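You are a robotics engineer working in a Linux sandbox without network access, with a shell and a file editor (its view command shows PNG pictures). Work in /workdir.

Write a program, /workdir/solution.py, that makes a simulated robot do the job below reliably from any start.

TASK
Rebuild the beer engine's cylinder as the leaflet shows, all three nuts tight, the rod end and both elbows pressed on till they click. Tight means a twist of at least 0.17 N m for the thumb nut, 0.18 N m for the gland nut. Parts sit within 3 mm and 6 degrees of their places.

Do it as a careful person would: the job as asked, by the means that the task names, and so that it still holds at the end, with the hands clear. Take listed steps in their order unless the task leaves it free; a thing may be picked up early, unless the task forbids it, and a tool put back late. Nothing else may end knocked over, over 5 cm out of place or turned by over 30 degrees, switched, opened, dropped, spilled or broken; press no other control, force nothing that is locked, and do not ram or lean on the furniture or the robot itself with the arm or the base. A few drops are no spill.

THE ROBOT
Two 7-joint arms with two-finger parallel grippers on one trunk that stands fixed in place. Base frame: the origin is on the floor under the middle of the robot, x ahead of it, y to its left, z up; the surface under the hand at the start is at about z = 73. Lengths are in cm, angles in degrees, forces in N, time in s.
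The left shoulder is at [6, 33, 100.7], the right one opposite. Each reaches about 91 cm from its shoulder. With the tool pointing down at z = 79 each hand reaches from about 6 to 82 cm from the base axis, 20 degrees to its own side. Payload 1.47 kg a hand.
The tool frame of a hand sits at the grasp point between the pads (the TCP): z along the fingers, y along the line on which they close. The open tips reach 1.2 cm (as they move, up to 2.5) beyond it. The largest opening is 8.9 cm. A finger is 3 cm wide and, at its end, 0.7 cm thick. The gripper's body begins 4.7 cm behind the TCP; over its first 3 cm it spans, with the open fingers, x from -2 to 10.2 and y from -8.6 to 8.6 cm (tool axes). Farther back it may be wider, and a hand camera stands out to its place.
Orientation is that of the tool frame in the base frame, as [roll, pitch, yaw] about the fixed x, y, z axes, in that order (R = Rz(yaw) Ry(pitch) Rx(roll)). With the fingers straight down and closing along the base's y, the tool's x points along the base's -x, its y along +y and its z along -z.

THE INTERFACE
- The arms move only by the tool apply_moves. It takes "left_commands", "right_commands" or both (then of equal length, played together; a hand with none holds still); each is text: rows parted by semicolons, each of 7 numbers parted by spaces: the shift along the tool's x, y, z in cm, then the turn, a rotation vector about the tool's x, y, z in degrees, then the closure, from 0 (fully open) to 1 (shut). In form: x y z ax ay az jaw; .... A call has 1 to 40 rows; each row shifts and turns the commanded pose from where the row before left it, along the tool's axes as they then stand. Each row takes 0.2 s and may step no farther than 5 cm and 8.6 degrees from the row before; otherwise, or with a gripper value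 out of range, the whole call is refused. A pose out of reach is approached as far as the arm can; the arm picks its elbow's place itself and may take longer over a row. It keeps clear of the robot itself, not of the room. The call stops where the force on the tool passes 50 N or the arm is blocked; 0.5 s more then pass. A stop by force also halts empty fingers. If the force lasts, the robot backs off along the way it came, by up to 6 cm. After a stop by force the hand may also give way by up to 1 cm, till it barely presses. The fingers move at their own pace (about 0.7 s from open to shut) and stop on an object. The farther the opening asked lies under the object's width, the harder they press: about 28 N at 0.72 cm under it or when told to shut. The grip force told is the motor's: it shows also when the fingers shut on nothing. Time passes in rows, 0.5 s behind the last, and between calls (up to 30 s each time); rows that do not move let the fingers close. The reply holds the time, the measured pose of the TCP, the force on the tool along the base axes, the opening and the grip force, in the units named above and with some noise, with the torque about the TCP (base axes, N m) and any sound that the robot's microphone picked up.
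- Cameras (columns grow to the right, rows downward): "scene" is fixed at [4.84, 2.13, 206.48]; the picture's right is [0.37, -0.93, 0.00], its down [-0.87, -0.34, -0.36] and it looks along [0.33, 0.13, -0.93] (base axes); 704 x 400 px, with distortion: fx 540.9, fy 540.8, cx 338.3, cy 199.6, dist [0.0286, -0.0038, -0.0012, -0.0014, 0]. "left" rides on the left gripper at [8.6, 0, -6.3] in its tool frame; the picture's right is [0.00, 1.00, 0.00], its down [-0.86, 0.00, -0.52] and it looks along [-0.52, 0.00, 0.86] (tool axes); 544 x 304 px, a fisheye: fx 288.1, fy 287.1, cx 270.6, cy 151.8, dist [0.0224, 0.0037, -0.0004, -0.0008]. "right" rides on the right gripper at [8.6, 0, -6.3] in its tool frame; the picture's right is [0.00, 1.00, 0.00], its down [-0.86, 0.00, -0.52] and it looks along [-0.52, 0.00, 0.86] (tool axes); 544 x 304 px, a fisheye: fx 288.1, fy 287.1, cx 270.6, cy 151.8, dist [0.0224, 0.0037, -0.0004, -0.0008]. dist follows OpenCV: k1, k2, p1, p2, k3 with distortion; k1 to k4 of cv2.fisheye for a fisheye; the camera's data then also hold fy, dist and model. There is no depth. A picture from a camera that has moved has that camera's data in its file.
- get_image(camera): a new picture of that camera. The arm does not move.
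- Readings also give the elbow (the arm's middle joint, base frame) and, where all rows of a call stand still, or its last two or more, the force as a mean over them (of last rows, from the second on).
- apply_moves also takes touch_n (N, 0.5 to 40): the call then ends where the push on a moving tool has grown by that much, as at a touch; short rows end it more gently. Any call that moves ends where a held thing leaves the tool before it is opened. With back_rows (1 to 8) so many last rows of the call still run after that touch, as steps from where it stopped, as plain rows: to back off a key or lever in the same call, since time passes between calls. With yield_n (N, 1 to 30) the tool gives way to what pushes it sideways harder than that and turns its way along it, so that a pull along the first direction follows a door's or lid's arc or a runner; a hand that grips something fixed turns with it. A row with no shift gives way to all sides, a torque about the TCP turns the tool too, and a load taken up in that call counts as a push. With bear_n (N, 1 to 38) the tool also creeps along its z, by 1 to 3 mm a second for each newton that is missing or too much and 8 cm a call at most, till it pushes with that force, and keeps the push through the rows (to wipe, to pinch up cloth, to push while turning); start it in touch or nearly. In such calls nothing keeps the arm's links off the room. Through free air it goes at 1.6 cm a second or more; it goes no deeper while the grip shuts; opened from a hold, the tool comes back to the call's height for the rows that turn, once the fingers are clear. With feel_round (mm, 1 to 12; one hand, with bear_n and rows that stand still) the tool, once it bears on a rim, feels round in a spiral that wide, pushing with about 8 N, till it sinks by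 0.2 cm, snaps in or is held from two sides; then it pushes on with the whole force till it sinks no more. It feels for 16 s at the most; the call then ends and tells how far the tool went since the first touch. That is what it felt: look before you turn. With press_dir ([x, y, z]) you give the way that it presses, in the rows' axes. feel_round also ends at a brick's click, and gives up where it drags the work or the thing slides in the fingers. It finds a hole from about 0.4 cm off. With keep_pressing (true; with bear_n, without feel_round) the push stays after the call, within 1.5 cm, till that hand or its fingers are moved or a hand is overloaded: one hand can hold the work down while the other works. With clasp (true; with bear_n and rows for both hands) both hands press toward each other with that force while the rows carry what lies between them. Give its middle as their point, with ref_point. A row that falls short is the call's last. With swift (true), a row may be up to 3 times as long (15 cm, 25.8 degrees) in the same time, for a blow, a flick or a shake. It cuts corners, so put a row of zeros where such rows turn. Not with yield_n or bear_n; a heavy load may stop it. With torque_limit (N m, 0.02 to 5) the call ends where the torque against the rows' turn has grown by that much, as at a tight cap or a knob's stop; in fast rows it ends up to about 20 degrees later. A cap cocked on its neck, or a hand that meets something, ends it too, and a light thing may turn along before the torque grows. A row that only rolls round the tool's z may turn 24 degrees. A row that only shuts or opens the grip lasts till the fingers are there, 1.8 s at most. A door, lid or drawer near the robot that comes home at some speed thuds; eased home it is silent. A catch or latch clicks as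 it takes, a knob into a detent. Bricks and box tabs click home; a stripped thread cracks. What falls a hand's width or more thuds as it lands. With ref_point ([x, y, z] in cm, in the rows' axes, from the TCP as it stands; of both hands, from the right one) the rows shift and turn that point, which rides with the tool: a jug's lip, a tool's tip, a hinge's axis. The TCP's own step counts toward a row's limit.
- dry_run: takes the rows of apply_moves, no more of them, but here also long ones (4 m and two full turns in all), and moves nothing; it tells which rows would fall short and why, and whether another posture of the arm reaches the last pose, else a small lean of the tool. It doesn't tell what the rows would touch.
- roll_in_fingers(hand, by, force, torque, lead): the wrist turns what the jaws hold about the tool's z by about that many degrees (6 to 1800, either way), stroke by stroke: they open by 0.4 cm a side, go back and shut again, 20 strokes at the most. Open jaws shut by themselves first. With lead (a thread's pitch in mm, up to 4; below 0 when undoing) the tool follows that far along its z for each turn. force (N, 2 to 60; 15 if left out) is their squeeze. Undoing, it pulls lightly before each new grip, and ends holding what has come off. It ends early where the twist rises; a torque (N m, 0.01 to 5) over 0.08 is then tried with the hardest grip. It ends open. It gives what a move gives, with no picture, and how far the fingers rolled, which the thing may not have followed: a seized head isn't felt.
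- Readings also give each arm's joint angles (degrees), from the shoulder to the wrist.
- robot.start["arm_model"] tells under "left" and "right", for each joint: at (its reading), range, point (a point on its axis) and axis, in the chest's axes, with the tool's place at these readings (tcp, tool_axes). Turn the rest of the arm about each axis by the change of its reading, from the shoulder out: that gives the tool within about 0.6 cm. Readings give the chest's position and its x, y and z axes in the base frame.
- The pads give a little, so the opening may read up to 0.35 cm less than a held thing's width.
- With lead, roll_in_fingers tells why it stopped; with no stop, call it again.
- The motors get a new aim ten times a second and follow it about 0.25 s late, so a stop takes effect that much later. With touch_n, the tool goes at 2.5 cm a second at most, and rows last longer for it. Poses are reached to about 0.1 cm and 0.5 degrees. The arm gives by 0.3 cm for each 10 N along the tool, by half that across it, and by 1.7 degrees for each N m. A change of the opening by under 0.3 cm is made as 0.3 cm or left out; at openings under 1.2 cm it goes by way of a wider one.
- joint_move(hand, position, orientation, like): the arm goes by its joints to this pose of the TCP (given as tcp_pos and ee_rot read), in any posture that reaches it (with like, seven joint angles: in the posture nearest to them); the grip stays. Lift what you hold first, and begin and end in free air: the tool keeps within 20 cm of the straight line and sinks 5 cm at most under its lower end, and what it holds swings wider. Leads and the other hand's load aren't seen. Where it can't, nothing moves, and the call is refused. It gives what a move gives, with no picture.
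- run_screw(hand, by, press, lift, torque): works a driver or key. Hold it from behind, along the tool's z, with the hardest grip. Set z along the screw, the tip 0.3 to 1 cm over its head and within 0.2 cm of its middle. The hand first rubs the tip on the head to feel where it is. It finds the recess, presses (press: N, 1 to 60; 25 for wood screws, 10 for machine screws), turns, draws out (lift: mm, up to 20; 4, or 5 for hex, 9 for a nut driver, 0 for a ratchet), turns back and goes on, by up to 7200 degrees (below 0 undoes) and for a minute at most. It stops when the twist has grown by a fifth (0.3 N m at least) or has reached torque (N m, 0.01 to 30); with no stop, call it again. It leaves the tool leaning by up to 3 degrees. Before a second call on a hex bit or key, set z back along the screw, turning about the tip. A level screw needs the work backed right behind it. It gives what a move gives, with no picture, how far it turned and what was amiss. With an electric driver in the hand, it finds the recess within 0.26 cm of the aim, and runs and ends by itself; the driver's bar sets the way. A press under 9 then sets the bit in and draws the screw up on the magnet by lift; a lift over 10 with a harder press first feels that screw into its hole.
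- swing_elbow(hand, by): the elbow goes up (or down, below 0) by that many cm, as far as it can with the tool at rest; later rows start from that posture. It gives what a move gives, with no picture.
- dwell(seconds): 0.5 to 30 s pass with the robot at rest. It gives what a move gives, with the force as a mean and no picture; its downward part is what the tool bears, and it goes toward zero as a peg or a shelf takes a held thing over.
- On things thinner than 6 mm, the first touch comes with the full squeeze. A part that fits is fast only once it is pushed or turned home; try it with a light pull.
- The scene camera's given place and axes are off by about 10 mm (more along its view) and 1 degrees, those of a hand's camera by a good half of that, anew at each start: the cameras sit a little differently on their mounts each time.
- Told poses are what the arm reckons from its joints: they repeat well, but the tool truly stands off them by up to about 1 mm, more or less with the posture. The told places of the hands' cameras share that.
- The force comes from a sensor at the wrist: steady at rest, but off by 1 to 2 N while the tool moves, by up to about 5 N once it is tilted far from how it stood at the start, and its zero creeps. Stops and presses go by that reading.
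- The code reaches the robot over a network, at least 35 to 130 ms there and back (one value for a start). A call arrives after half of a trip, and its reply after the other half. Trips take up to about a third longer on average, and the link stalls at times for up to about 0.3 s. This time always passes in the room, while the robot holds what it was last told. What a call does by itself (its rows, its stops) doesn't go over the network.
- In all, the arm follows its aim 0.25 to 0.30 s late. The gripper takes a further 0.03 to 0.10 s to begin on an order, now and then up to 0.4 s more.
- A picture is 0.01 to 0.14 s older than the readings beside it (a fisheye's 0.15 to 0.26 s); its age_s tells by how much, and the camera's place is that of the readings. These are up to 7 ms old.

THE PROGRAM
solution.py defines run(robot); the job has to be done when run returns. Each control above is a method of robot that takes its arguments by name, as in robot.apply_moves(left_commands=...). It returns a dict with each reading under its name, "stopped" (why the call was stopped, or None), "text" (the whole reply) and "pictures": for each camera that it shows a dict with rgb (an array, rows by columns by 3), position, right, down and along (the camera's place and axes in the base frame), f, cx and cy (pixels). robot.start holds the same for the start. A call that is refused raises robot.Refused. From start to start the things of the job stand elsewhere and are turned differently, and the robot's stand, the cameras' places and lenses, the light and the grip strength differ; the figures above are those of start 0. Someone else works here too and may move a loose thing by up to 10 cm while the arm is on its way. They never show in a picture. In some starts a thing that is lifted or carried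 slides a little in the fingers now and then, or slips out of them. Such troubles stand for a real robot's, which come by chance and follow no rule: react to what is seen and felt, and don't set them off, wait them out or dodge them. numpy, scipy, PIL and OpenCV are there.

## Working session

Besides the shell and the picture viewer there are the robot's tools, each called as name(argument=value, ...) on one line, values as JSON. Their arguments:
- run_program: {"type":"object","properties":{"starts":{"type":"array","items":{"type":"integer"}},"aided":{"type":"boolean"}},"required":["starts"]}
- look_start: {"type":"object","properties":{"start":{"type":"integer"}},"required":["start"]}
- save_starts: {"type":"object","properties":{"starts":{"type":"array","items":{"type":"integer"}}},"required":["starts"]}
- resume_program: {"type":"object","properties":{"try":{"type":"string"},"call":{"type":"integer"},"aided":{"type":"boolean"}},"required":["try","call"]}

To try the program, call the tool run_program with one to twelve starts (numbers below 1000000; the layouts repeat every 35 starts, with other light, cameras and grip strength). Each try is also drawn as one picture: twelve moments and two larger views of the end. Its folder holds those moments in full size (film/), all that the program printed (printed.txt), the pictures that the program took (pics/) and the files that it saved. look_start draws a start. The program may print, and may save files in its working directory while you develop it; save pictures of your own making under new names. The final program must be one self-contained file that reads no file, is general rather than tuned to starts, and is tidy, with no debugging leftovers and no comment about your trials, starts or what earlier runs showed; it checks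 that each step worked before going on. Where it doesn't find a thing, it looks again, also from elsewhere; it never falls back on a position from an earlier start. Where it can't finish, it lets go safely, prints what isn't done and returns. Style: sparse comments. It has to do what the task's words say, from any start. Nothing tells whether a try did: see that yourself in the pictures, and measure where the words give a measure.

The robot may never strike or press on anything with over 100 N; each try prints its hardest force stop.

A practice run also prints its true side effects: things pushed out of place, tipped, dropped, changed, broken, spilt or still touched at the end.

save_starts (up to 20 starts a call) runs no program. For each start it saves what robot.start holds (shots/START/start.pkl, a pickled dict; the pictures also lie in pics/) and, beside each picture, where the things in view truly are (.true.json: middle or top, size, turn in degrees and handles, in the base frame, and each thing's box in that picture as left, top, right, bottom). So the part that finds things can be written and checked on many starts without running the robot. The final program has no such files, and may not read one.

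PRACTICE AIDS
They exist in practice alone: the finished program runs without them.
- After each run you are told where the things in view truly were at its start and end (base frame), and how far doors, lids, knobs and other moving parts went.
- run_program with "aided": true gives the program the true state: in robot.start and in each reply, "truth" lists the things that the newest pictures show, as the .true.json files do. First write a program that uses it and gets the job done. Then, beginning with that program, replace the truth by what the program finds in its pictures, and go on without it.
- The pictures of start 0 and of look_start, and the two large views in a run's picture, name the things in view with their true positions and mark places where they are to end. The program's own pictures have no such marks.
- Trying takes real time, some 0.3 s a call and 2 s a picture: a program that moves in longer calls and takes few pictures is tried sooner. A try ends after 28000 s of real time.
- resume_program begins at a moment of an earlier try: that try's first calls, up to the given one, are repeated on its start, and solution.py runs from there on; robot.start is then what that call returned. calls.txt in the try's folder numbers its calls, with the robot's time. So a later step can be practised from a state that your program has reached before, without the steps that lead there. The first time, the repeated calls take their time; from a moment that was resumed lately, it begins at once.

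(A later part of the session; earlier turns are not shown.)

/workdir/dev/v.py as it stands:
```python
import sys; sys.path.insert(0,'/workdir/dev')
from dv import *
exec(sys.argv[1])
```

```bash
cd /workdir && cat dev/dv.py dev/logger.py dev/off.py; ls dev; ls runs/028_start71 runs/028_start71/* | head -60
```

```text
import sys,pickle,glob,os,json,time
def _load(files):
    src=''.join(open(f).read() for f in files)
    exec(compile(src,'<src>','exec'),globals())
_load(sorted(glob.glob('/workdir/src/[a-y]_*.py')))
np.set_printoptions(precision=3,suppress=True,linewidth=170)
def old_shot(d,n,mount,hand=None):
    c=pickle.load(open(f'/workdir/{d}/{n}.pkl','rb'))
    if hand is None: hand=min(HANDS,key=lambda h:norm(c[h+'_pose'][0]-c['position']))
    s=Shot(c,mount,frame(*c[hand+'_pose']),c[hand+'_open']); s.raw=c; s.name=n; return s
def draw(sights,x,sc=4,pad=12,box=None,dots=True):
    shot=sights[0].shot
    for s in sights: s.outline(x)
    uv=np.vstack([s.uv for s in sights])
    if box is None:
        lo=np.maximum(uv.min(0)-pad,0).astype(int); hi=np.minimum(uv.max(0)+pad,shot.size).astype(int)
    else: lo,hi=np.array(box[:2]),np.array(box[2:])
    im=shot.rgb[lo[1]:hi[1],lo[0]:hi[0],::-1]
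    if sc>20: sc=sc/max(im.shape[:2])
    im=cv2.resize(im,None,fx=sc,fy=sc,interpolation=cv2.INTER_CUBIC)
    if dots:
      for p in uv: cv2.circle(im,tuple(np.round(((p-lo+.5)*sc-.5)*16).astype(int)),16,(255,0,255),-1,cv2.LINE_AA,4)
    return np.ascontiguousarray(im[::-1,::-1]) if shot.fisheye else im
def tile(ims,width=1900,out='/tmp/m.png',labels=None):
    rows=[[]];w=0
    for i,im in enumerate(ims):
        im=np.ascontiguousarray(im)
        if labels: cv2.putText(im,str(labels[i]),(3,13),0,0.45,(0,0,0),3);cv2.putText(im,str(labels[i]),(3,13),0,0.45,(0,255,255),1)
        if w+im.shape[1]>width and rows[-1]: rows.append([]);w=0
        rows[-1].append(im);w+=im.shape[1]
    R=[]
    for r in rows:
        h=max(i.shape[0] for i in r); R.append(np.hstack([np.pad(i,((0,h-i.shape[0]),(0,2),(0,0))) for i in r]))
    W=max(r.shape[1] for r in R)
    cv2.imwrite(out,np.vstack([np.pad(r,((0,2),(0,W-r.shape[1]),(0,0))) for r in R]))
def measure(items,x0,spread,names,reaches=(5,4,3,2,2,1.5,1.5,1.5)):
    """items: (shot, solids(x), relative(x)); dimensions are parameters too."""
    class S(Sight):
        def __init__(s,shot,f,rel,clear=False,masked=True): Sight.__init__(s,shot,None,rel,clear=clear,masked=masked); s.f=f
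        def outline(s,x):
            s.solids=s.f(x); Sight.outline(s,x); s.x0=x.copy()
            s.eye=inv(s.relative(x))[:3,3]; s.step=max(0.08,3.0*norm(s.eye)/s.shot.focal[0])
            s.allP=np.vstack([q.edges(s.eye,s.step)[0] for q in s.solids])
            from scipy.spatial import cKDTree
            s.idx=cKDTree(s.allP).query(s.P)[1] if len(s.P) else np.zeros(0,int)
        def misses(s,x):
            P=np.vstack([q.edges(s.eye,s.step)[0] for q in s.f(x)])
            if len(P)!=len(s.allP):
                P2=np.vstack([q.edges(s.eye,s.step)[0] for q in s.f(2*s.x0-x)])
                P=2*s.allP-P2 if len(P2)==len(s.allP) else s.allP
            return ((s.shot.lens(carry(s.relative(x),P[s.idx]))-s.target)*s.normal).sum(1)
    ss=[S(*i) for i in items]
    f=Fit(ss,x0,spread,reaches)
    print(' '.join(f'{n}={v:.3f}({e:.3f})' for n,v,e in zip(names,f.x,f.error) if e>0)); print('share',np.round(f.shares,2))
    return f,ss
class Pm:
    def __init__(s,/,**k): s.names=list(k); s.x0=[v[0] for v in k.values()]; s.sp=[v[1] for v in k.values()]
    def __call__(s,x):
        class O: pass
        o=O(); o.__dict__.update(zip(s.names,x)); return o

if os.path.exists('/tmp/m.png'): os.remove('/tmp/m.png')

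def pose_of(r,h): return frame(r[h+'_tcp_pos'],Rotation.from_euler('xyz',r[h+'_ee_rot'],degrees=True).as_matrix())
def rundir(k):
    return sorted(glob.glob(f'/workdir/runs/*_start{k}'))[-1] if isinstance(k,int) else glob.glob(f'/workdir/runs/{k}*')[0]
def load_log(k): return pickle.load(open(rundir(k)+'/log.pkl','rb'))
def log_shots(log,mounts=None):
    mounts=mounts or {h:np.zeros(6) for h in HANDS+('scene',)}
    out=[];last=log[0][2]
    for i,(name,kw,r) in enumerate(log):
        if isinstance(r,dict) and 'left_tcp_pos' in r: last=r
        if name=='get_image':
            c=kw['camera']
            s=Shot(r['pictures'][c],mounts[c]) if c=='scene' else Shot(r['pictures'][c],mounts[c],pose_of(last,c),last[c+'_opening'])
            s.cam=c;s.call=i;s.truth=r.get('truth'); out.append(s)
    return out
def survey_data(k):
    f=f'/tmp/sv_{k}.pkl'
    log=pickle.load(open(sorted(glob.glob(f'/workdir/runs/*_start{k}'))[0]+'/log.pkl','rb'))
    if os.path.exists(f):
        mounts,base=pickle.load(open(f,'rb')); shots=log_shots(log,mounts)
    else:
        shots=log_shots(log); base=pickle.load(open('/tmp/fix.pkl','rb'))[k%35]; base[2,3]=73
        mounts={'scene':np.zeros(6)}
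        for h in HANDS:
            m=[s for s in shots if s.cam==h]
            if m: base=calibrate(m,base).pose; mounts[h]=m[0].mount
        pickle.dump((mounts,base),open(f,'wb')); shots=log_shots(log,mounts)
    st=log[0][2]; truth={}
    for r in [st]+[r for n,_,r in log if n=='get_image']:
        tr=r.get('truth') or []
        for t in (tr if isinstance(tr,list) else sum(tr.values(),[])): truth[(t['name'],tuple(t['centre']))]=t
    return [s for s in shots if s.cam!='scene'],base,[t for t in truth.values() if 'stopper' not in t['name']],[s for s in shots if s.cam=='scene']
def show_fits(k,lo=0,hi=10**9,sc=380,tags=None,plain=False):
    log=load_log(k); b,fits=pickle.load(open(rundir(k)+'/fits.pkl','rb')); ims=[];labs=[]
    for n,tag,call,uv,share in fits:
        if not lo<=n<=hi or (tags and tag not in tags) or call<=b: continue
        r=log[call-b][2]; rgb=list(r['pictures'].values())[0]['rgb']
        l=np.maximum(uv.min(0)-25,0).astype(int); h=np.minimum(uv.max(0)+25,(544,304)).astype(int)
        im=(255*(rgb[l[1]:h[1],l[0]:h[0],::-1]/255.)**0.75).astype(np.uint8); f=sc/max(im.shape[:2])
        im=cv2.resize(im,None,fx=f,fy=f,interpolation=cv2.INTER_CUBIC)
        if not plain:
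          for p in uv: cv2.circle(im,tuple(np.round(((p-l+.5)*f-.5)*16).astype(int)),14,(255,0,255),-1,cv2.LINE_AA,4)
        ims.append(im[::-1,::-1]); labs.append(f'{call} {tag} {share:.2f}')
    tile(ims,labels=labs)
def show_pics(k,calls=None,lo=0,hi=10**9,f=0.85):
    log=load_log(k); b,_=pickle.load(open(rundir(k)+'/fits.pkl','rb')); ims=[];labs=[]
    for i,(n,kw,r) in enumerate(log):
        if n=='get_image' and (i+b in calls if calls else lo<=i+b<=hi):
            im=(255*(list(r['pictures'].values())[0]['rgb'][...,::-1]/255.)**0.75).astype(np.uint8)
            im=cv2.resize(im,None,fx=f,fy=f,interpolation=cv2.INTER_CUBIC)
            ims.append(im if kw['camera']=='scene' else im[::-1,::-1]); labs.append(i+b)
    tile(ims,labels=labs)
def truths(k,name,lo=0,hi=10**9):
    log=load_log(k); b,_=pickle.load(open(rundir(k)+'/fits.pkl','rb')); last=None
    for i,(n,kw,r) in enumerate(log):
        if isinstance(r,dict) and lo<=i+b<=hi:
            t=[(t['centre'],t['yaw'],t['tilt']) for t in r.get('truth') or [] if t['name'].endswith(name)]
            if t and t!=last: print(i+b,n,t); last=t
def calls(k,lo,hi,h='left'):
    log=load_log(k); b,_=pickle.load(open(rundir(k)+'/fits.pkl','rb'))
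    for i,(n,kw,r) in enumerate(log):
        if not lo<=i+b<=hi: continue
        if n=='get_image': print(i+b,'pic',kw['camera']); continue
        if isinstance(r,str): print(i+b,n,'REFUSED',r); continue
        rows=(kw.get(h+'_commands') or '').split(';')
        print(i+b,n[:5],len(rows),{a:(round(v,2) if isinstance(v,float) else v) for a,v in kw.items() if 'commands' not in a} or '',np.round(r[h+'_tcp_pos'],2),np.round(r[h+'_ee_rot'],1),'op',r[h+'_opening'],r[h+'_grasp_force'],'F',r[h+'_wrist_force'],'M',r[h+'_moment'],'STOP' if r.get('stopped') else '')
def run_state(k):
    fs=glob.glob(rundir(k)+'/state_*.pkl') or glob.glob('/workdir/runs/009*/state_survey.pkl')
    return pickle.load(open(fs[0],'rb'))
def run_shots(k,st=None):
    st=st or run_state(k); log=load_log(k); b,_=pickle.load(open(rundir(k)+'/fits.pkl','rb'))
    m={h['name']:h['mount'] for h in st['hands']}; m['scene']=np.zeros(6)
    return {s.call+b:s for s in log_shots(log,m)}, {h['name']:h['base'] for h in st['hands']}

def cell_of(k,tag='00'):
    d=rundir(k); st=pickle.load(open(f'{d}/state_{tag}.pkl','rb')); log=load_log(k)
    class R: pass
    r=R(); r.start=dict(log[0][2],arm_model=st['model']); c=Job(r)
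    for h,x in zip(c.hands,st['hands']): h.__dict__.update(x)
    for t,x in zip(c.things,st['things']): t.__dict__.update(x)
    c.workers=[h for h in c.hands if h.name in st['workers']]; c.floor=st['floor']
    c.plan=Plan(st['origin'],(-36,34),(-42,58),0.2); c.top=np.unpackbits(st['top'])[:c.plan.P[...,0].size].reshape(c.plan.P.shape[:2])
    b,_=pickle.load(open(d+'/fits.pkl','rb'))
    m={h.name:h.mount for h in c.hands}; m['scene']=np.zeros(6)
    c.log={i+b:x for i,x in enumerate(log)}
    return c,{s.call+b:s for s in log_shots(log,m)}
def part_of(c,name,i=0): return [p for p in c.parts if p.name==name][i]
def draw_on(shots,part,pose=None,sc=380):
    T=part.pose if pose is None else pose; ims=[]
    for s in shots:
        try: ims.append(draw([Sight(s,part.solids,lambda x,s=s: inv(s.place())@T,clear=part.name=='barrel')],0,sc,25))
        except Exception as e: pass
    return ims


class Logged:
    def __init__(self, robot):
        self._r, self.start, self.Refused, self.log = robot, robot.start, robot.Refused, [("start", {}, robot.start)]

    def __getattr__(self, name):
        def call(**k):
            try:
                r = getattr(self._r, name)(**k)
            except self.Refused as e:
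                self.log.append((name, k, str(e)))
                raise
            keep = dict(r)
            if name != "get_image":
                keep.pop("pictures", None)
            self.log.append((name, k, keep))
            if r.get("truth"):
                DEV["last"] = r["truth"]
            odd = [l for l in r["text"].split("\n") if not l.startswith(("left_", "right_", "time", "chest", "left joints", "right joints")) and l.strip()]
            if name != "get_image" and odd:
                note("  ~", " | ".join(odd).replace("the force on the tool changed by as much as was asked; the commanded pose now lies on the row's line, as far along as the tool got", "TOUCH").replace("the torque grew by the amount asked; the commanded pose is now the measured one", "TORQUE").replace(" (left hand)", "").replace(" (right hand)", "").replace("apply_moves ", "")[:300])
            return r
        return call


DEV = {"truth": {}, "fits": [], "notes": [], "base": 0}
VERBOSE = True


def note(*a):
    import io
    f = io.StringIO()
    print(f"[{DEV['base'] + len(DEV['robot'].log) - 1}]", *a, file=f)
    open("notes.txt", "a").write(f.getvalue())


def _wrap(cls, name, after):
    old = getattr(cls, name)

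    def new(self, *a, **k):
        r = old(self, *a, **k)
        after(self, r, *a, **k)
        return r
    setattr(cls, name, new)


_Fit_init = Fit.__init__


def _fit_init(self, sights, *a, **k):
    _Fit_init(self, sights, *a, **k)
    import sys
    f = sys._getframe(1)
    names = []
    while f and len(names) < 6:
        names.append(f.f_code.co_name)
        f = f.f_back
    if not {"sighting", "calibrate", "spot_bottom_end", "survey", "tumbled_fit"} & set(names) and not (names[0] == "fitted" and np.any(a[0])):
        tag = [n for n in names if n not in ("free_fit", "judged_fit", "fitted", "level_fit", "new", "<genexpr>", "<listcomp>")][0]
        for s in sights:
            if len(s.P):
                DEV["fits"].append((DEV["base"] + len(DEV["robot"].log) - 1, tag, getattr(s.shot, "call", 0),
                                    s.shot.lens(carry(s.relative(self.x), s.P)).astype(np.float32), self.share))
        note("  fit", tag, self.x.round(2), "n", self.count, "share %.2f" % self.share)


Fit.__init__ = _fit_init
_wrap(Hand, "shoot", lambda self, r: setattr(r, "call", DEV["base"] + len(DEV["robot"].log) - 1))


def save_state(cell, tag):
    import pickle
    n = DEV["base"] + len(DEV["robot"].log) - 1
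    keep = {k: v for k, v in cell.__dict__.items() if k not in ("robot", "reply")}
    robot, reply = cell.robot, cell.reply
    cell.robot = cell.reply = None
    state = {"n": n, "model": robot.start["arm_model"], "hands": [{k: v for k, v in h.__dict__.items() if k not in ("cell", "chain", "held", "way")} for h in cell.hands],
             "things": [{k: v for k, v in t.__dict__.items() if k not in ("solids", "skin", "core", "middle", "seat", "faint")} for t in cell.things],
             "workers": [h.name for h in cell.workers], "floor": cell.floor, "top": np.packbits(cell.top), "origin": cell.plan.origin,
             "extra": {k: v for k, v in keep.items() if k in ("done", "clicks")}}
    cell.robot, cell.reply = robot, reply
    pickle.dump(state, open(f"state_{tag}.pkl", "wb"))
    note("== state", tag)


def load_state(cell, blob):
    import pickle, base64, zlib
    state = pickle.loads(zlib.decompress(base64.b64decode(blob)))
    DEV["base"] = state["n"]
    for h, d in zip(cell.hands, state["hands"]):
        h.__dict__.update(d)
        if "aim" not in d: h.aim = h.pose
    for t, d in zip(cell.things, state["things"]):
        t.__dict__.update(d)
    cell.workers = [h for h in cell.hands if h.name in state["workers"]]
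    cell.floor = state["floor"]
    cell.plan = Plan(state["origin"], (-36, 34), (-42, 58), 0.2)
    cell.top = np.unpackbits(state["top"])[:cell.plan.P[..., 0].size].reshape(cell.plan.P.shape[:2])
    cell.__dict__.update(state["extra"])


_run = run


def run(robot):
    import pickle, time, traceback
    np.set_printoptions(precision=2, suppress=True, linewidth=170)
    r = DEV["robot"] = Logged(robot)
    if STATE:
        import base64, zlib
        r.start = dict(r.start, arm_model=pickle.loads(zlib.decompress(base64.b64decode(STATE)))["model"])
        r.log[0] = ("start", {}, r.start)
    DEV["last"] = r.start.get("truth") or []
    DEV["rng"] = np.random.default_rng(int(r.start["pictures"]["scene"]["rgb"].sum()) if "scene" in r.start.get("pictures", {}) else 0)
    t = time.time(); c = time.process_time()
    try:
        _run(r)
    except Exception:
        note(traceback.format_exc()); print(traceback.format_exc().splitlines()[-1])
    finally:
        pickle.dump(r.log, open("log.pkl", "wb"))
        pickle.dump((DEV["base"], DEV["fits"]), open("fits.pkl", "wb"))
        print("real %.0f cpu %.0f" % (time.time() - t, time.process_time() - c))


def true(name):
    return [(t["centre"], t["foot_top_z"], t["yaw"], t["tilt"], t["size"]) for t in DEV.get("last", []) if t["name"].endswith(name)]


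def rel(cell, name, near=None):
    B = inv(cell.base.pose)
    if not true(name): return "unseen"
    t = min(true(name), key=lambda t: norm(np.array(t[0]) - near))
    p = carry(B, t[0])
    return "(%.1f,%.1f,%.1f-%.1f y%.0f t%.0f)" % (p[0], p[1], t[1][0] - 73, t[1][1] - 73, wrap(t[2] - heading(cell.base.pose[:3, 0])), t[3])


def _hold_error(hand):
    if hand.held is None or not true(hand.held.name): return ""
    c = carry(hand.pose @ hand.grip, hand.held.middle)
    t = min(true(hand.held.name), key=lambda t: norm(np.array(t[0]) - c))
    return f"err {(np.array(t[0]) - c).round(2)} tilt {t[3]:.0f}/{between((hand.pose @ hand.grip)[:3, 2], UP):.0f}"


_wrap(Handler, "next_move", lambda self, m, part, seat: note("move", part.name, m.hand.name, "p%.0f w%.1f s%.1f" % (m.grip.pitch, m.grip.width, m.score), "" if m.seat is seat else f"via {m.end[:3, 3].round(1)}"))
_wrap(Handler, "close_on", lambda self, r, hand, *a: note("close", r, hand.opening, hand.reading("grasp_force"), _hold_error(hand)))
_wrap(Handler, "look_at_hold", lambda self, r, hand, *a: note("hold", _hold_error(hand)))
_wrap(Handler, "lower", lambda self, r, hand, *a: note("lower %.2f" % r, hand.push, _hold_error(hand)))
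_wrap(Handler, "feel", lambda self, r, hand, *a: note("feel", hand.pose[:3, 3], hand.push, _hold_error(hand)))
_wrap(Handler, "misfit", lambda self, r, hand, part, *a, **k: note("seated", part.name, rel(self, part.name, part.centre), "saw", None if r is None else (r[:3, 3].round(2), "tilt %.0f yaw %.1f" % (between(r[:3, 2], UP), heading(r[:3, 0]))), "merit %.2f n %d" % DEV["judged"]))
_judged = judged_fit


def judged_fit(*a, **k):
    f = _judged(*a, **k)
    DEV["judged"] = (f.merit, f.count)
    return f


_wrap(Winder, "wind", lambda self, r, most: note("wind", r, "%.0f twist %.2f" % (self.turned, self.twist()), _hold_error(self.hand)))
_wrap(Winder, "caught", lambda self, r: note("caught", r))
_press = Handler.press


def _traced(self, hand, home, *a, **k):
    n = len(DEV["robot"].log)
    r = _press(self, hand, home, *a, **k)
    rs = [x[2] for x in DEV["robot"].log[n:] if x[0] == "apply_moves"]
    note("press", r, " ".join("%.2f:%.0f" % (x[hand.name + "_tcp_pos"][2] - home, x[hand.name + "_wrist_force"][2] - hand.idle_force[2]) for x in rs), _hold_error(hand))
    return r


Handler.press = _traced
_follow = Hand.follow


def _tfollow(self, poses, *a, **k):
    import sys
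    if DROP and self.held and sys._getframe(1).f_code.co_name == "travel" and DEV["rng"].random() < DROP.get(self.held.name, DROP.get("", 0)) and DEV.setdefault("dropped", {}).setdefault(id(self.held), 0) < 1:
        DEV["dropped"][id(self.held)] += 1
        n = DEV["rng"].integers(1, max(2, int(len(poses) * 0.75)))
        note("DROP", self.held.name, "at %.1f" % (poses[n - 1][2, 3] - 73))
        rows = self.rows(poses[:n + 1], self.aim)
        rows[-1][6] = self.row(opening=self.opening + 1.5)[6]
        self.play(rows + [self.row(opening=self.opening + 1.5)] * 2)
        return self.jaws(self.asked)
    r = _follow(self, poses, *a, **k)
    if k.get("torque_limit") == 0.4:
        note("turned", self.reading("moment"), self.push)
    return r


Hand.follow = _tfollow
_wrap(Cell, "seek", lambda self, r, parts: parts and note("sought", [(p.name, carry(inv(self.base.pose), p.centre).round(1), round(p.tilt), rel(self, p.name, p.centre)) for p in parts], "merit %.2f n %d" % DEV["judged"]))
_print = print


def print(*a, **k):
    _print(*a, **k)
    if "file" not in k:
        note("!!", *a)
"""offline planning over all layouts: python3 dev/off.py lo hi"""
import sys; sys.path.insert(0,'/workdir/dev')
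from dv import *
FIX=pickle.load(open('/workdir/dev/keep/fix.pkl','rb'))
class R: pass
def layout(k):
    r=R(); r.start=pickle.load(open(f'/workdir/shots/{k}/start.pkl','rb'))
    c=Job(r); B=FIX[k].copy(); B[2,3]=73; c.base.pose=B; c.block.pose=B@shift(BLOCK_X)
    c.workers=[h for h in c.hands if apart(frame(h.chain.shoulder),B)<80]
    for h in c.hands: h.base=B
    T={}
    for cam in ('scene','left','right'):
        for t in json.load(open(f'/workdir/shots/{k}/pics/000_{cam}.true.json'))['things']: T[t['name'],tuple(t['centre'])]=t
    for t in T.values():
        n=t['name'].replace('cylinder ','')
        if n=='leaflet': c.leaflet.pose=frame((*t['centre'][:2],73))@spin(z=t['yaw']+90)@shift(-7.1)@spin(y=LEAFLET_LEAN); continue
        ps=[p for p in c.parts if p.name==n and p.pose is None]
        if not ps: continue
        p=ps[0]
        if n.endswith('elbow') or n=='rod end':
            rs=rests(p); rng=np.random.default_rng(k+int(os.environ.get('SEED',0))*100); best=None
            for i in rng.permutation(len(rs)):
                T0=frame((*t['centre'][:2],73+max(0,t['centre'][2]-73.8)*(n!='rod end')))@rs[i]
                d=min(0.02,min(depth_in(o.solids,carry(inv(o.pose),p.balls(T0)[:,:3])).min() for o in (c.base,c.block)))
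                if best is None or d>best[0]+.03: best=(d,T0)
            p.pose=best[1]
        else:
            Rz=spin(z=t['yaw']+90); m=carry(Rz,p.middle); p.pose=frame((t['centre'][0]-m[0],t['centre'][1]-m[1],t['foot_top_z'][0]))@Rz
    c.plan=Plan(B,(-36,34),(-42,58),0.2); L=carry(inv(B),c.plan.P); c.top=((L[...,0]>-25.5)&(L[...,1]>-31)).astype(np.uint8); c.floor=73
    return c
class Done(Exception): pass
def dry(c,k):
    out=[]
    def deliver(part,seat):
        for _ in range(4):
            t=time.time()
            try: m=c.next_move(part,seat)
            except Trouble as e: out.append('FAIL!'); part.pose=c.base.pose@seat.poses[0]; raise Done
            out.append(f"{m.hand.name[0]}{m.grip.pitch:.0f}"+(f"({m.score:.1f})" if m.score<2.5 else '')+('' if m.seat is seat else '>')+(f'[{time.time()-t:.0f}s]' if time.time()-t>8 else ''))
            part.pose=c.base.pose@m.end
            if m.seat is seat: raise Done
    c.deliver=deliver
    for p in c.parts:
        if p.pose is None: p.pose=c.base.pose@shift(-12,-12)@rests(p)[0]
    pre=[]
    def grasp(part,m): pre.append(f"{part.name}:{m.hand.name[0]}{m.grip.pitch:.0f}({m.score:.1f})"); part.pose=c.base.pose@m.end; return True
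    c.grasp=grasp; c.bring=c.let_go=lambda m:None
    t=time.time(); c.clear_the_way(); pre.append('%.0fs'%(time.time()-t))
    for name,step in c.steps():
        if name is None: continue
        ps=[p for p in c.parts if p.name==name and p.loose and p.pose is not None]
        out.append('|'+name.split()[0][:3])
        if not ps:
            p=[p for p in c.parts if p.name==name and p.loose][0]; p.pose=c.base.pose@shift(-12,-12)@rests(p)[0]; ps=[p]; out.append('?')
        try: step(ps[0])
        except Done: pass
        if name=='thumb nut': ps[0].pose=shift(z=-.55)@ps[0].pose
        if name=='gland nut': ps[0].pose=shift(z=-.5)@ps[0].pose
        ps[0].loose=False
    s=' '.join(out).replace(' |','|'); print(k,*pre,s if len(sys.argv)>2 else s[s.rindex('|inl'):],flush=True)
if __name__=='__main__':
    for k in eval(sys.argv[1]): dry(layout(k),k)
build.sh
col1.py
crop.py
dv.py
ed.py
keep
lib0.py
logger.py
m1.py
m2.py
m3.py
m_survey.py
meas1.py
meas2.py
meas3.py
meas4.py
meas5.py
mont.py
off.py
off2.py
offall.sh
t1.py
t10.py
t11.py
t12.py
t13.py
t2.py
t3.py
t4.py
t5.py
t6.py
t7.py
t8.py
t9.py
v.py
x1.py
x2.py
x_lib.py
xbot.py
runs/028_start71/calls.txt
runs/028_start71/film.png
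runs/028_start71/fits.pkl
runs/028_start71/log.pkl
runs/028_start71/notes.txt
runs/028_start71/printed.txt
runs/028_start71/solution.py
runs/028_start71/state_01.pkl
runs/028_start71/state_02.pkl

runs/028_start71:
calls.txt
film
film.png
fits.pkl
log.pkl
notes.txt
pics
printed.txt
solution.py
state_01.pkl
state_02.pkl

runs/028_start71/film:
00_0s.png
01_5s.png
02_10s.png
03_15s.png
04_20s.png
05_26s.png
06_44s.png
07_52s.png
08_60s.png
09_67s.png
10_101s.png
11_102s.png

runs/028_start71/pics:
000_left.json
000_left.png
000_right.json
000_right.png
000_scene.json
000_scene.png
004_left.json
004_left.png
006_left.json
006_left.png
009_left.json
009_left.png
012_left.json
012_left.png
014_left.json
014_left.png
017_left.json
017_left.png
020_left.json
020_left.png
022_left.json
022_left.png
```

```bash
cd /workdir && python3 dev/v.py "
c,sh=cell_of(71,'02')
for p in c.parts: print(p.name, None if p.pose is None else (carry(inv(c.base.pose),p.centre).round(2), round(p.tilt)), p.lost)
print(c.floor,[h.name for h in c.workers],[h.missed for h in c.hands])
print(carry(inv(c.base.pose),c.leaflet.centre), c.tower.pose)
truths(71,'barrel seal',0,12)
p=c.loose('barrel seal'); seat=seat_at(FLOOR,release=0.25)
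for g in grips(p):
  for h in c.workers: print(g.pitch,h.name,c.takes(h,p,g,[p.pose])[0],c.seats(h,p,g,seat)[0])
"
```

```text
top end (array([ 10.57, -21.86,   2.15]), 0) False
piston (array([-0.56, 16.8 , 10.49]), 0) False
inlet elbow (array([ -2.91, -23.43,   0.68]), 91) False
outlet elbow (array([-15.97,  24.12,   0.73]), 92) False
rod seal (array([-5.98, 22.89,  0.47]), 2) False
piston flap (array([-6.1 , 30.99,  0.25]), 2) False
barrel seal (array([-21.21,  16.48,  -0.07]), 6) False
barrel seal (array([-16.29,  28.9 ,   0.28]), 0) False
thumb nut (array([ -7.01, -15.65,   1.  ]), 2) False
thumb nut (array([15.78, -6.73,  1.05]), 1) False
gland nut (array([ -0.22, -16.31,   1.  ]), 1) False
inlet valve (array([-16.1 ,  -4.75,   1.31]), 3) False
rod end (array([-14.7 ,   7.25,   0.85]), 96) False
barrel (array([12.42, -0.3 ,  5.88]), 0) False
73.0 ['left', 'right'] [[], []]
[27.805  0.03  13.329] None
0 start [([39.6, 33.7, 73.3], -111.0, 0), ([44.5, 46.1, 73.3], -141.0, 0)]
0.0 left [-99.] 1.603755962072131
0.0 right [-99.] -99.0
30 left [-99.] -99.0
30 right [-99.] -99.0
40 left [-99.] -99.0
40 right [-99.] -99.0
50 left [-99.] -99.0
50 right [-99.] 1.337650204808935
58 left [-99.] -99.0
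58 right [-99.] 1.4303946693521978
0.0 left [-99.] 1.581915614038887
0.0 right [-99.] -99.0
30 left [-99.] 0.6490305639845864
30 right [-99.] -99.0
40 left [-99.] 1.0967662425929017
40 right [-99.] -99.0
50 left [-99.] 1.44194759490771
50 right [-99.] 1.0679194840921507
58 left [-99.] 1.1890660916241145
58 right [-99.] 1.0554244891132996
```

View /workdir/runs/028_start71/film.png

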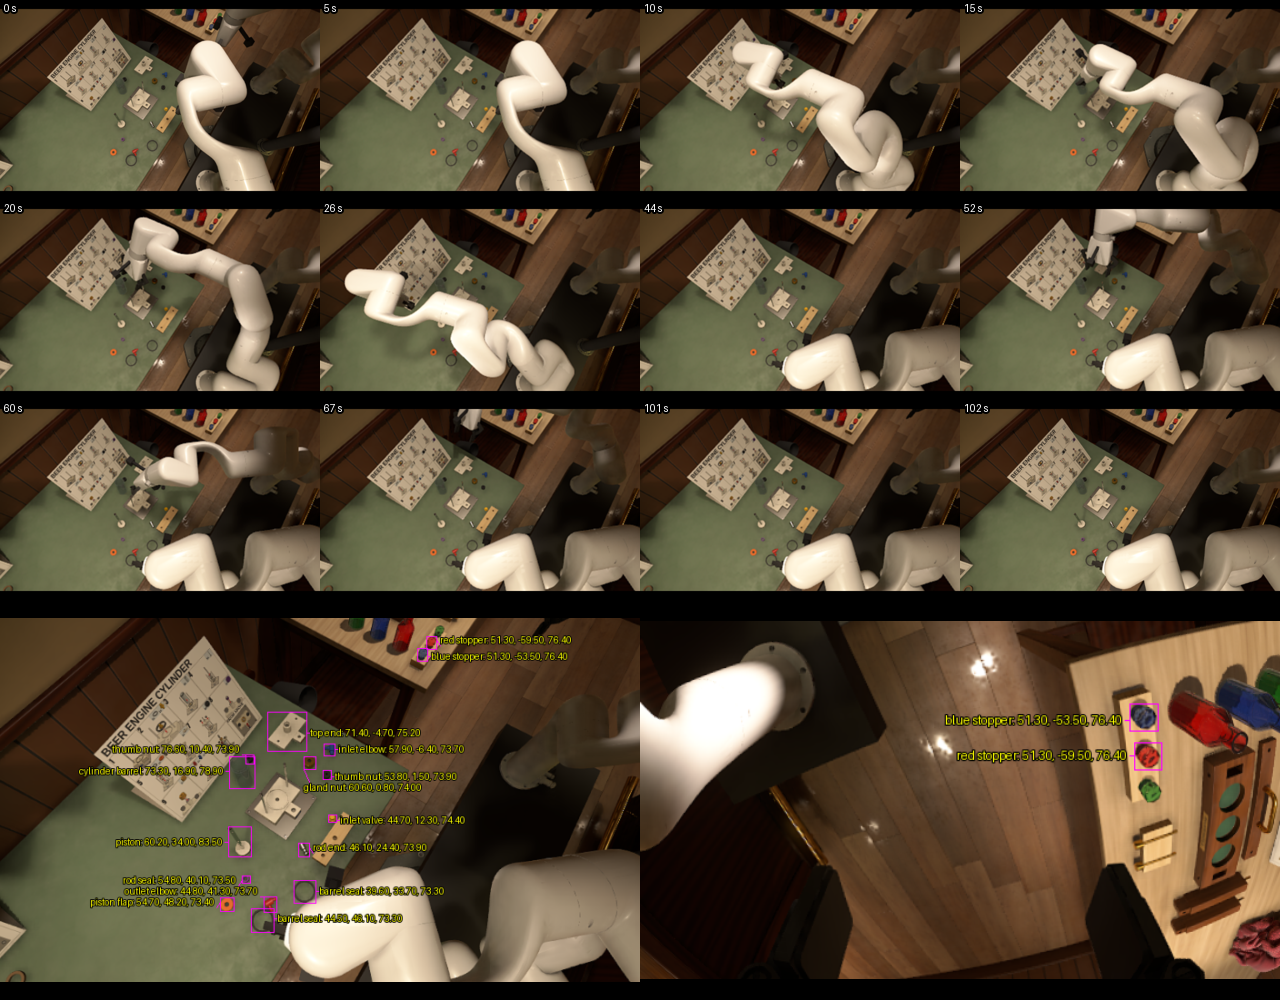

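```bash
cd /workdir && for k in 81 72; do echo "== $k"; grep -v "  fit" runs/028_start$k/notes.txt | cut -c1-200 | head -120; done
```

```text
== 81
[0] # survey
[38] == state 01
[38] # clear_the_way
[38] == state 02
[38] # lower_seal
[38] move barrel seal left p0 w0.9 s3.6 
[47] close True 0.89 28.3 err [-0.06 -0.03  0.09] tilt 0/0
[50] hold err [0.02 0.01 0.04] tilt 0/0
[53]   ~ stopped in row 7: TOUCH
[53] lower 0.27 [ 0.24 -0.01  0.37] err [-0.03 -0.01 -0.01] tilt 1/0
[56] seated barrel seal (-0.1,0.0,3.4-4.2 y-80 t1) saw (array([0.02, 0.03, 0.24]), 'tilt 0 yaw -0.0') merit 0.77 n 200
[62]   ~ stopped in row 14: TOUCH
[73]   ~ stopped in row 3: the held thing left the tool; the commanded pose is now the measured one
[74] press True 0.14:3 0.09:6 0.04:6 -0.06:9 -0.10:11 -0.11:14 -0.10:16 -0.07:11 -0.07:8 -0.07:5 -0.06:0 0.02:-0 
[77] seated barrel seal (0.0,0.0,3.2-4.0 y-80 t1) saw (array([ 0.03,  0.05, -0.01]), 'tilt 1 yaw -0.0') merit 0.76 n 241
[77] == state 03
[77] # valve
[77] move inlet valve left p0 w1.4 s3.8 
[85] close True 1.35 20.3 err [0.   0.03 0.07] tilt 1/0
[88] hold err [0.03 0.   0.04] tilt 1/0
[93]   ~ stopped in row 8: TOUCH
[93] lower 1.06 [ 1.64 -0.4  -1.6 ] err [-0.03 -0.03  0.06] tilt 1/0
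[106] press True 1.02:5 0.86:10 0.65:14 0.31:16 0.07:16 0.07:10 0.07:6 0.07:5 0.07:4 0.07:3 0.07:2 0.07:2 0.07:2 err [-0.06 -0.03  0.05] tilt 1/0
[109] seated inlet valve (-0.1,0.0,1.9-4.8 y-16 t1) saw (array([-0.01, -0.01,  0.04]), 'tilt 0 yaw 0.0') merit 0.52 n 59
[109] == state 04
[109] # barrel
[109] move barrel left p0 w5.4 s4.3 
[117] close True 5.29 28.2 err [ 0.08 -0.09 -0.01] tilt 0/1
[120] hold err [-0.14  0.17 -0.16] tilt 1/2
[123]   ~ stopped in row 7: TOUCH
[123] lower 0.78 [-0.05  0.04  1.46] err [-0.11  0.23 -0.15] tilt 1/0
[139] press False 0.66:7 0.63:12 0.58:16 0.57:19 0.51:22 0.45:22 0.44:23 0.39:25 0.38:17 0.39:12 0.39:9 0.39:7 0.39:6 0.39:5 0.40:4 0.39:3 err [-0.31  0.43 -0.04] tilt 6/1
[140]   ~ stopped in row 5: TOUCH
[140] lower 0.47 [ 2.15 -1.66  1.26] err [-0.33  0.41 -0.04] tilt 6/0
[157] press True 0.40:6 0.38:12 0.40:15 0.35:17 0.29:20 0.23:21 0.19:23 0.17:24 0.16:25 0.16:17 0.16:13 0.17:10 0.14:7 0.14:6 0.14:4 0.14:3 0.14:3 err [-0.4   0.61  0.11] tilt 10/0
[176] press True 0.22:5 0.21:9 0.21:11 0.20:13 0.18:15 0.16:17 0.16:20 0.16:22 0.15:25 0.13:27 0.07:27 0.07:19 0.06:14 0.08:11 0.08:7 0.08:6 0.08:4 0.08:4 0.08:3 err [-0.51  0.74  0.15] tilt 12/0
[179] seated barrel (0.3,-0.6,3.0-15.9 y132 t12) saw None merit 0.13 n 306
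[183] seated barrel (0.3,-0.6,3.0-15.9 y132 t12) saw None merit 0.09 n 524
[183] !! barrel: the barrel is not on its seat
[187] seated barrel (0.3,-0.6,3.0-15.9 y132 t12) saw None merit 0.08 n 525
[219] sought [('barrel', array([ 0.9, -1.6,  8.9]), 0, '(0.3,-0.6,3.0-15.9 y132 t12)')] merit 0.09 n 1131
[219] move barrel left p0 w5.4 s4.1 
[221]   ~ left hand out of reach, approached as far as the arm can: row 19 (row 19: joint 1 at its end (1 is at the shoulder); short by 0.7 cm and 3.0 degrees)
[224]   ~ left hand out of reach, approached as far as the arm can: row 1 (row 1: joint 1 at its end (1 is at the shoulder); short by 0.7 cm and 2.0 degrees)
[226]   ~ left hand out of reach, approached as far as the arm can: row 1 (row 1: joint 1 at its end (1 is at the shoulder); short by 1.2 cm and 5.0 degrees)
[228] close True 5.37 24.1 err [-0.38 -0.33  0.64] tilt 12/12
[229]   ~ left hand out of reach, approached as far as the arm can: row 4 (row 4: joint 1 at its end (1 is at the shoulder); short by 0.4 cm and 0.0 degrees)
[231] hold err [ 0.83 -2.44  0.56] tilt 4/23
[233] hold err [ 0.44 -1.75  1.34] tilt 16/1
[236]   ~ stopped in row 11: TOUCH
[236] lower 0.20 [ 0.   -0.28  0.66] err [ 0.43 -1.55  1.4 ] tilt 16/0
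[249] press True 0.12:2 0.04:4 0.03:8 0.03:9 0.01:11 -0.01:13 -0.04:15 -0.04:12 -0.03:8 -0.03:7 -0.02:5 -0.01:4 -0.01:2 err [ 0.42 -1.56  1.41] tilt 15/0
[251]   ~ stops so far: 1, the hardest at 62 N | stopped in row 6: the force on the tool passed its limit at 62 N (the readings are from after the stop); the commanded pose is now the measured one
[252] seated barrel (16.0,-3.8,-1.1-6.4 y-179 t90) saw (array([-0.05, -0.01,  0.32]), 'tilt 0 yaw 0.0') merit 0.22 n 223
[253]   ~ stops so far: 1, the hardest at 62 N
[255]   ~ stops so far: 1, the hardest at 62 N
[256] seated barrel (16.0,-3.8,-1.1-6.4 y-179 t90) saw None merit 0.08 n 525
[256] !! barrel: the barrel is not on its seat
[257]   ~ stops so far: 1, the hardest at 62 N
[259]   ~ stops so far: 1, the hardest at 62 N
[260] seated barrel (16.0,-3.8,-1.1-6.4 y-179 t90) saw None merit 0.08 n 521
[261]   ~ stops so far: 1, the hardest at 62 N
[263]   ~ stops so far: 1, the hardest at 62 N
[265]   ~ stops so far: 1, the hardest at 62 N
[266] sought [('barrel', array([16.1, -3.8,  2.6]), 90, '(16.0,-3.8,-1.1-6.4 y-179 t90)')] merit 0.13 n 387
[266] !! barrel: no grip for the barrel
[266] !! barrel: no grip for the barrel
[266] !! barrel: no grip for the barrel
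[266] !! barrel: no grip for the barrel
[266] !! NOT DONE barrel
[267]   ~ stops so far: 1, the hardest at 62 N
[267] !! real 682 cpu 107
== 72
[0] # survey
[25] == state 01
[25] # clear_the_way
[25] == state 02
[25] # lower_seal
[25] move barrel seal right p0 w0.9 s3.7 
[33] close True 0.97 28.0 err [0.06 0.02 0.1 ] tilt 0/0
[36] hold err [ 0.02 -0.03  0.07] tilt 0/1
[41] lower 0.22 [-0.19  0.08  2.37] err [-0.01  0.01  0.07] tilt 1/0
[44] seated barrel seal (-0.0,0.1,3.4-4.2 y-43 t1) saw (array([-0.02, -0.02, -0.01]), 'tilt 1 yaw -0.0') merit 0.72 n 225
[50]   ~ stopped in row 14: TOUCH
[60]   ~ stopped in row 3: the held thing left the tool; the commanded pose is now the measured one
[61] press True 0.15:4 0.12:7 0.03:8 -0.11:10 -0.12:12 -0.14:16 -0.11:10 -0.10:6 -0.09:4 -0.06:1 0.03:-0 
[64] seated barrel seal (0.1,0.1,3.2-3.9 y-43 t0) saw (array([-0.01,  0.01, -0.1 ]), 'tilt 1 yaw 0.0') merit 0.65 n 244
[64] == state 03
[64] # valve
[64] move inlet valve right p0 w1.4 s3.7 
[72] close True 1.4 21.9 err [-0.06  0.03  0.07] tilt 1/0
[75] hold err [ 0.1  -0.06  0.16] tilt 1/1
[80]   ~ stopped in row 8: TOUCH
[80] lower 1.02 [-0.08 -0.37 -1.2 ] err [ 0.03 -0.05  0.18] tilt 1/0
[90] press True 0.95:6 0.75:10 0.50:15 0.06:15 0.06:9 0.06:5 0.06:3 0.06:2 0.06:2 0.06:3 err [-0.02 -0.03  0.14] tilt 2/0
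[93] seated inlet valve (0.1,0.1,2.0-5.0 y60 t2) saw (array([ 0.03, -0.  ,  0.02]), 'tilt 1 yaw 0.0') merit 0.94 n 60
[93] == state 04
[93] # barrel
[93] move barrel right p0 w5.4 s4.3 
[101] close True 5.34 23.7 err [ 0.01 -0.05  0.02] tilt 0/0
[104] hold err [-0.09 -0.06  0.03] tilt 0/0
[107]   ~ stopped in row 14: TOUCH
[107] lower -0.06 [-0.67 -0.12  2.57] err [-0.03 -0.03  0.06] tilt 0/0
[118] press True -0.06:5 -0.06:8 -0.06:11 -0.07:14 -0.09:15 -0.10:9 -0.10:6 -0.09:5 -0.10:4 -0.10:4 -0.08:2 err [-0.03 -0.02  0.08] tilt 0/0
[121] seated barrel (-0.0,-0.0,3.3-15.0 y68 t0) saw (array([0.1 , 0.04, 0.23]), 'tilt 1 yaw -0.0') merit 0.28 n 314
[121] == state 05
[121] # piston
[121] move piston right p0 w1.0 s4.3 
[129] close True 0.97 27.7 err [ 0.06 -0.03  0.  ] tilt 0/0
[132] hold err [-0.01 -0.02 -0.02] tilt 0/0
[137]   ~ stopped in row 40: TOUCH
[137] lower 0.08 [0.02 0.04 1.28] err [ 0.03 -0.06  0.  ] tilt 0/0
[140] seated piston (0.2,0.2,3.2-24.3 y11 t2) saw (array([-0.11,  0.03, -0.02]), 'tilt 1 yaw 0.0') merit 0.49 n 215
[140] == state 06
[140] # flap
[140] move piston flap right p10 w3.4 s3.9 
[148] close True 3.24 7.7 err [ 0.03 -0.04  0.01] tilt 0/0
[151] hold err [-0.01  0.05  0.02] tilt 0/0
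[156]   ~ stopped in row 8: TOUCH
[156] lower 18.22 [-0.05  0.18 -0.06] err [ 0.02 -0.05  0.06] tilt 22/0
[157]   ~ the right tool went since the first touch: [0.18, 0.13, -0.3]
[157] feel [ 59.06 -41.52  99.5 ] [-0.4   0.19  7.63] err [-0.02 -0.04  0.14] tilt 38/1
[164] seated piston flap (-0.2,-0.1,21.8-25.7 y68 t75) saw None merit 0.12 n 56
[168] seated piston flap (-0.2,-0.1,21.8-25.7 y68 t75) saw None merit 0.00 n 0
[168] !! flap: the piston flap is not on its seat
[172] seated piston flap (-0.2,-0.1,21.8-25.7 y68 t75) saw None merit 0.00 n 0
[202] !! flap: not found: piston flap
[226] !! flap: not found: piston flap
[245]   ~ right hand out of reach, approached as far as the arm can: row 13 (row 13: joint 1 at its end (1 is at the shoulder); short by 0.5 cm and 4.0 degrees)
[246]   ~ right hand out of reach, approached as far as the arm can: row 1 (row 1: joint 1 at its end (1 is at the shoulder); short by 0.7 cm and 4.0 degrees)
[247]   ~ right hand out of reach, approached as far as the arm can: row 1 (row 1: joint 1 at its end (1 is at the shoulder); short by 0.6 cm and 3.0 degrees)
[247] !! flap: the right hand finds no way to [ 76.  -6. 103.]
[266]   ~ right hand out of reach, approached as far as the arm can: row 10 (row 10: joint 1 at its end (1 is at the shoulder); short by 0.4 cm and 4.0 degrees)
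[267]   ~ right hand out of reach, approached as far as the arm can: row 1 (row 1: joint 1 at its end (1 is at the shoulder); short by 0.6 cm and 4.0 degrees)
[268]   ~ right hand out of reach, approached as far as the arm can: row 1 (row 1: joint 1 at its end (1 is at the shoulder); short by 0.6 cm and 3.0 degrees)
[268] !! flap: the right hand finds no way to [ 76.  -6. 103.]
[287]   ~ right hand out of reach, approached as far as the arm can: row 13 (row 13: joint 1 at its end (1 is at the shoulder); short by 0.2 cm and 4.0 degrees)
[288]   ~ right hand out of reach, approached as far as the arm can: row 1 (row 1: joint 1 at its end (1 is at the shoulder); short by 0.3 cm and 5.0 degrees)
[289]   ~ right hand out of reach, approached as far as the arm can: row 1 (row 1: joint 1 at its end (1 is at the shoulder); short by 0.4 cm and 4.0 degrees)
[289] !! flap: the right hand finds no way to [ 71.  -4. 103.]
[289] !! NOT DONE flap
[290] !! real 676 cpu 44
```

```bash
cd /workdir && python3 dev/v.py "
truths(72,'piston',130,165); truths(72,'flap',148,170); calls(72,136,160,'right')
show_fits(72,138,160)
"; grep "  fit" runs/028_start72/notes.txt | awk -F'[][]' '$2>=128 && $2<=160' | cut -c1-160; grep -h -A12 "# barrel" runs/02[0-7]*/notes.txt | grep -E "lower|press|hold|close|feel" | cut -c1-170
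```

```text
130 apply_moves [([58.7, -14.7, 86.5], -4.0, 0)]
131 apply_moves [([58.6, -41.7, 100.3], -34.0, 0)]
133 apply_moves [([58.6, -41.6, 99.3], -34.0, 0)]
134 apply_moves [([58.6, -41.6, 99.2], -34.0, 0)]
137 apply_moves [([58.6, -41.6, 86.8], -34.0, 0)]
138 apply_moves [([58.9, -41.6, 86.8], -34.0, 2)]
139 apply_moves [([58.8, -41.6, 86.8], -34.0, 2)]
157 apply_moves [([59.0, -41.6, 86.8], -35.0, 2)]
158 apply_moves [([58.9, -41.6, 86.8], -35.0, 2)]
162 apply_moves [([58.8, -41.6, 86.7], -35.0, 1)]
148 apply_moves [([66.1, -51.8, 73.4], 78.0, 0)]
149 apply_moves [([66.0, -51.8, 76.4], 78.0, 0)]
150 apply_moves [([58.5, -41.5, 99.2], 3.0, 0)]
152 apply_moves [([58.5, -41.5, 98.3], 3.0, 0)]
156 apply_moves [([58.6, -41.6, 97.7], 2.0, 22)]
157 apply_moves [([58.9, -41.5, 97.2], 4.0, 38)]
159 apply_moves [([58.9, -41.4, 97.2], 4.0, 38)]
160 apply_moves [([58.8, -41.5, 97.2], 4.0, 38)]
162 apply_moves [([58.3, -41.5, 96.8], 23.0, 75)]
136 apply 3  [ 58.63 -41.6  105.99] [-179.7    0.   -14.8] op 0.97 28.5 F [-0.4, -0.1, -1.8] M [0.0, -0.06, 0.01] 
137 apply 40 {'touch_n': 3} [ 58.57 -41.58  93.55] [-179.7    0.   -15.3] op 0.97 28.3 F [-0.2, 0.0, -0.5] M [0.0, -0.04, 0.02] STOP
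138 apply 1  [ 58.57 -41.58  93.54] [-179.7    0.   -15.3] op 1.6 0.1 F [-0.2, 0.0, -0.5] M [0.01, -0.02, 0.02] 
139 apply 10  [ 58.49 -41.58 100.58] [-179.7    0.   -15.3] op 1.6 0.0 F [-0.3, -0.1, -0.7] M [0.01, -0.04, 0.0] 
140 pic right
141 apply 1  [ 58.48 -41.57 100.55] [-179.7    0.   -15.3] op 4.49 0.0 F [-0.3, -0.1, -0.7] M [0.0, -0.04, 0.0] 
142 apply 20  [ 65.15 -52.88  82.64] [177.8 -11.7  60.4] op 4.49 0.1 F [-0.1, 0.0, -0.8] M [0.03, -0.03, 0.01] 
143 pic right
144 apply 4  [ 65.84 -52.24  79.48] [179.7 -10.   60.3] op 4.52 0.0 F [-0.4, 0.0, -0.6] M [0.01, -0.07, 0.0] 
145 pic right
146 apply 2  [ 65.83 -52.24  79.48] [179.7 -10.   60.3] op 4.52 0.1 F [-0.3, -0.1, -0.6] M [0.03, -0.06, 0.0] 
147 apply 14 {'touch_n': 4} [ 66.18 -51.58  75.79] [-179.8  -10.    60.3] op 4.49 0.1 F [-0.3, 0.0, -0.7] M [0.02, -0.05, 0.0] 
148 apply 1  [ 66.18 -51.59  75.81] [-179.8  -10.    60.3] op 3.24 7.7 F [-0.3, 0.0, -0.7] M [0.02, -0.05, 0.0] 
149 apply 7  [ 66.16 -51.6   78.84] [-179.8  -10.    60.3] op 3.24 7.6 F [-0.3, 0.0, -0.9] M [0.02, -0.06, 0.0] 
150 apply 20  [ 58.68 -41.6  101.62] [-180.   -10.   -14.9] op 3.24 7.3 F [-0.3, 0.0, -0.7] M [0.0, -0.07, 0.0] 
151 pic right
152 apply 2  [ 58.73 -41.6  100.71] [-180.   -10.   -14.8] op 3.24 7.5 F [-0.4, -0.1, -0.7] M [0.03, -0.07, 0.01] 
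153 apply 2  [ 58.73 -41.59 100.73] [-180.   -10.   -14.8] op 3.24 7.5 F [-0.3, -0.1, -0.7] M [0.03, -0.05, 0.01] 
154 apply 2  [ 58.74 -41.61 100.74] [-179.9   -9.5  -14.9] op 3.24 7.7 F [-0.3, -0.2, -0.6] M [0.03, -0.06, 0.01] 
155 apply 3  [ 58.74 -41.6  100.73] [-179.9   -9.5  -14.8] op 3.24 7.3 F [-0.4, -0.1, -0.7] M [0.02, -0.08, 0.0] 
156 apply 27 {'touch_n': 3} [ 58.76 -41.61 100.08] [-179.9   -9.7  -14.9] op 3.2 6.6 F [-0.4, 0.0, -0.7] M [-0.01, -0.07, 0.01] STOP
157 apply 2 {'bear_n': 9, 'feel_round': 3, 'press_dir': [-0.1685, 0.0017, 0.9857]} [ 59.06 -41.52  99.5 ] [-179.7  -10.6  -14.7] op 3.28 8.7 F [-0.9, -0.1, 7.8] M [0.02, -0.11, 0.01] 
158 apply 3  [ 59.03 -41.55  99.5 ] [-179.5  -10.6  -14.7] op 3.28 8.8 F [-0.9, -0.2, 5.7] M [0.04, -0.11, 0.03] 
159 apply 3  [ 59.03 -41.52  99.5 ] [-179.6  -10.5  -14.7] op 3.28 9.0 F [-0.9, -0.2, 4.5] M [0.02, -0.11, 0.01] 
160 apply 3  [ 58.95 -41.52  99.48] [-179.6  -10.4  -14.7] op 3.28 9.0 F [-0.7, -0.1, 3.3] M [0.02, -0.1, 0.01] 
[132]   fit look_at_hold [-0.    0.02  0.    0.05  0.    0.  ] n 170 share 0.73
[132]   fit look_at_hold [-0.08  0.02  0.05  0.29  0.    0.  ] n 170 share 0.71
[132]   fit look_at_seat [ 0.05  0.02  0.   -0.05] n 450 share 0.72
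[140]   fit look_at_seat [ 0.04  0.01  0.01 -0.03] n 581 share 0.74
[140]   fit misfit [ 0.03  0.07 -0.02 -0.71 -0.38  0.  ] n 215 share 0.54
[143]   fit refit [-0.04  0.01 -0.02 -0.04  0.43  0.  ] n 113 share 0.77
[143]   fit refit [-0.04  0.03 -0.    0.   -0.    0.  ] n 112 share 0.79
[145]   fit refit [-0.    0.01 -0.04 -0.07 -0.18  0.  ] n 132 share 0.73
[145]   fit refit [ 0.    0.02 -0.01  0.01 -0.    0.  ] n 132 share 0.70
[145]   fit refit [-0.01 -0.03 -0.07 -0.39 -0.3   0.  ] n 243 share 0.75
[145]   fit refit [-0.   -0.01 -0.01  0.01 -0.01  0.  ] n 244 share 0.72
[151]   fit look_at_hold [ 0.02 -0.    0.02  0.22  0.    0.  ] n 117 share 0.55
[151]   fit look_at_hold [-0.18 -0.    0.07  3.79  0.    0.  ] n 118 share 0.58
[151]   fit look_at_seat [0.04 0.02 0.01 0.03] n 572 share 0.72
[151]   fit look_at_seat [0.02 0.06 0.   0.  ] n 12 share 0.42
[139] close True 5.41 23.1 err [ 0.05  0.01 -0.22] tilt 0/1
[142]   fit look_at_hold [-0.01 -0.   -0.01  0.01  0.  ] n 183 share 0.50
[142]   fit look_at_hold [-0.14  0.01  0.32  2.74  0.  ] n 203 share 0.57
[142] hold err [ 0.03 -0.06 -0.08] tilt 1/0
```

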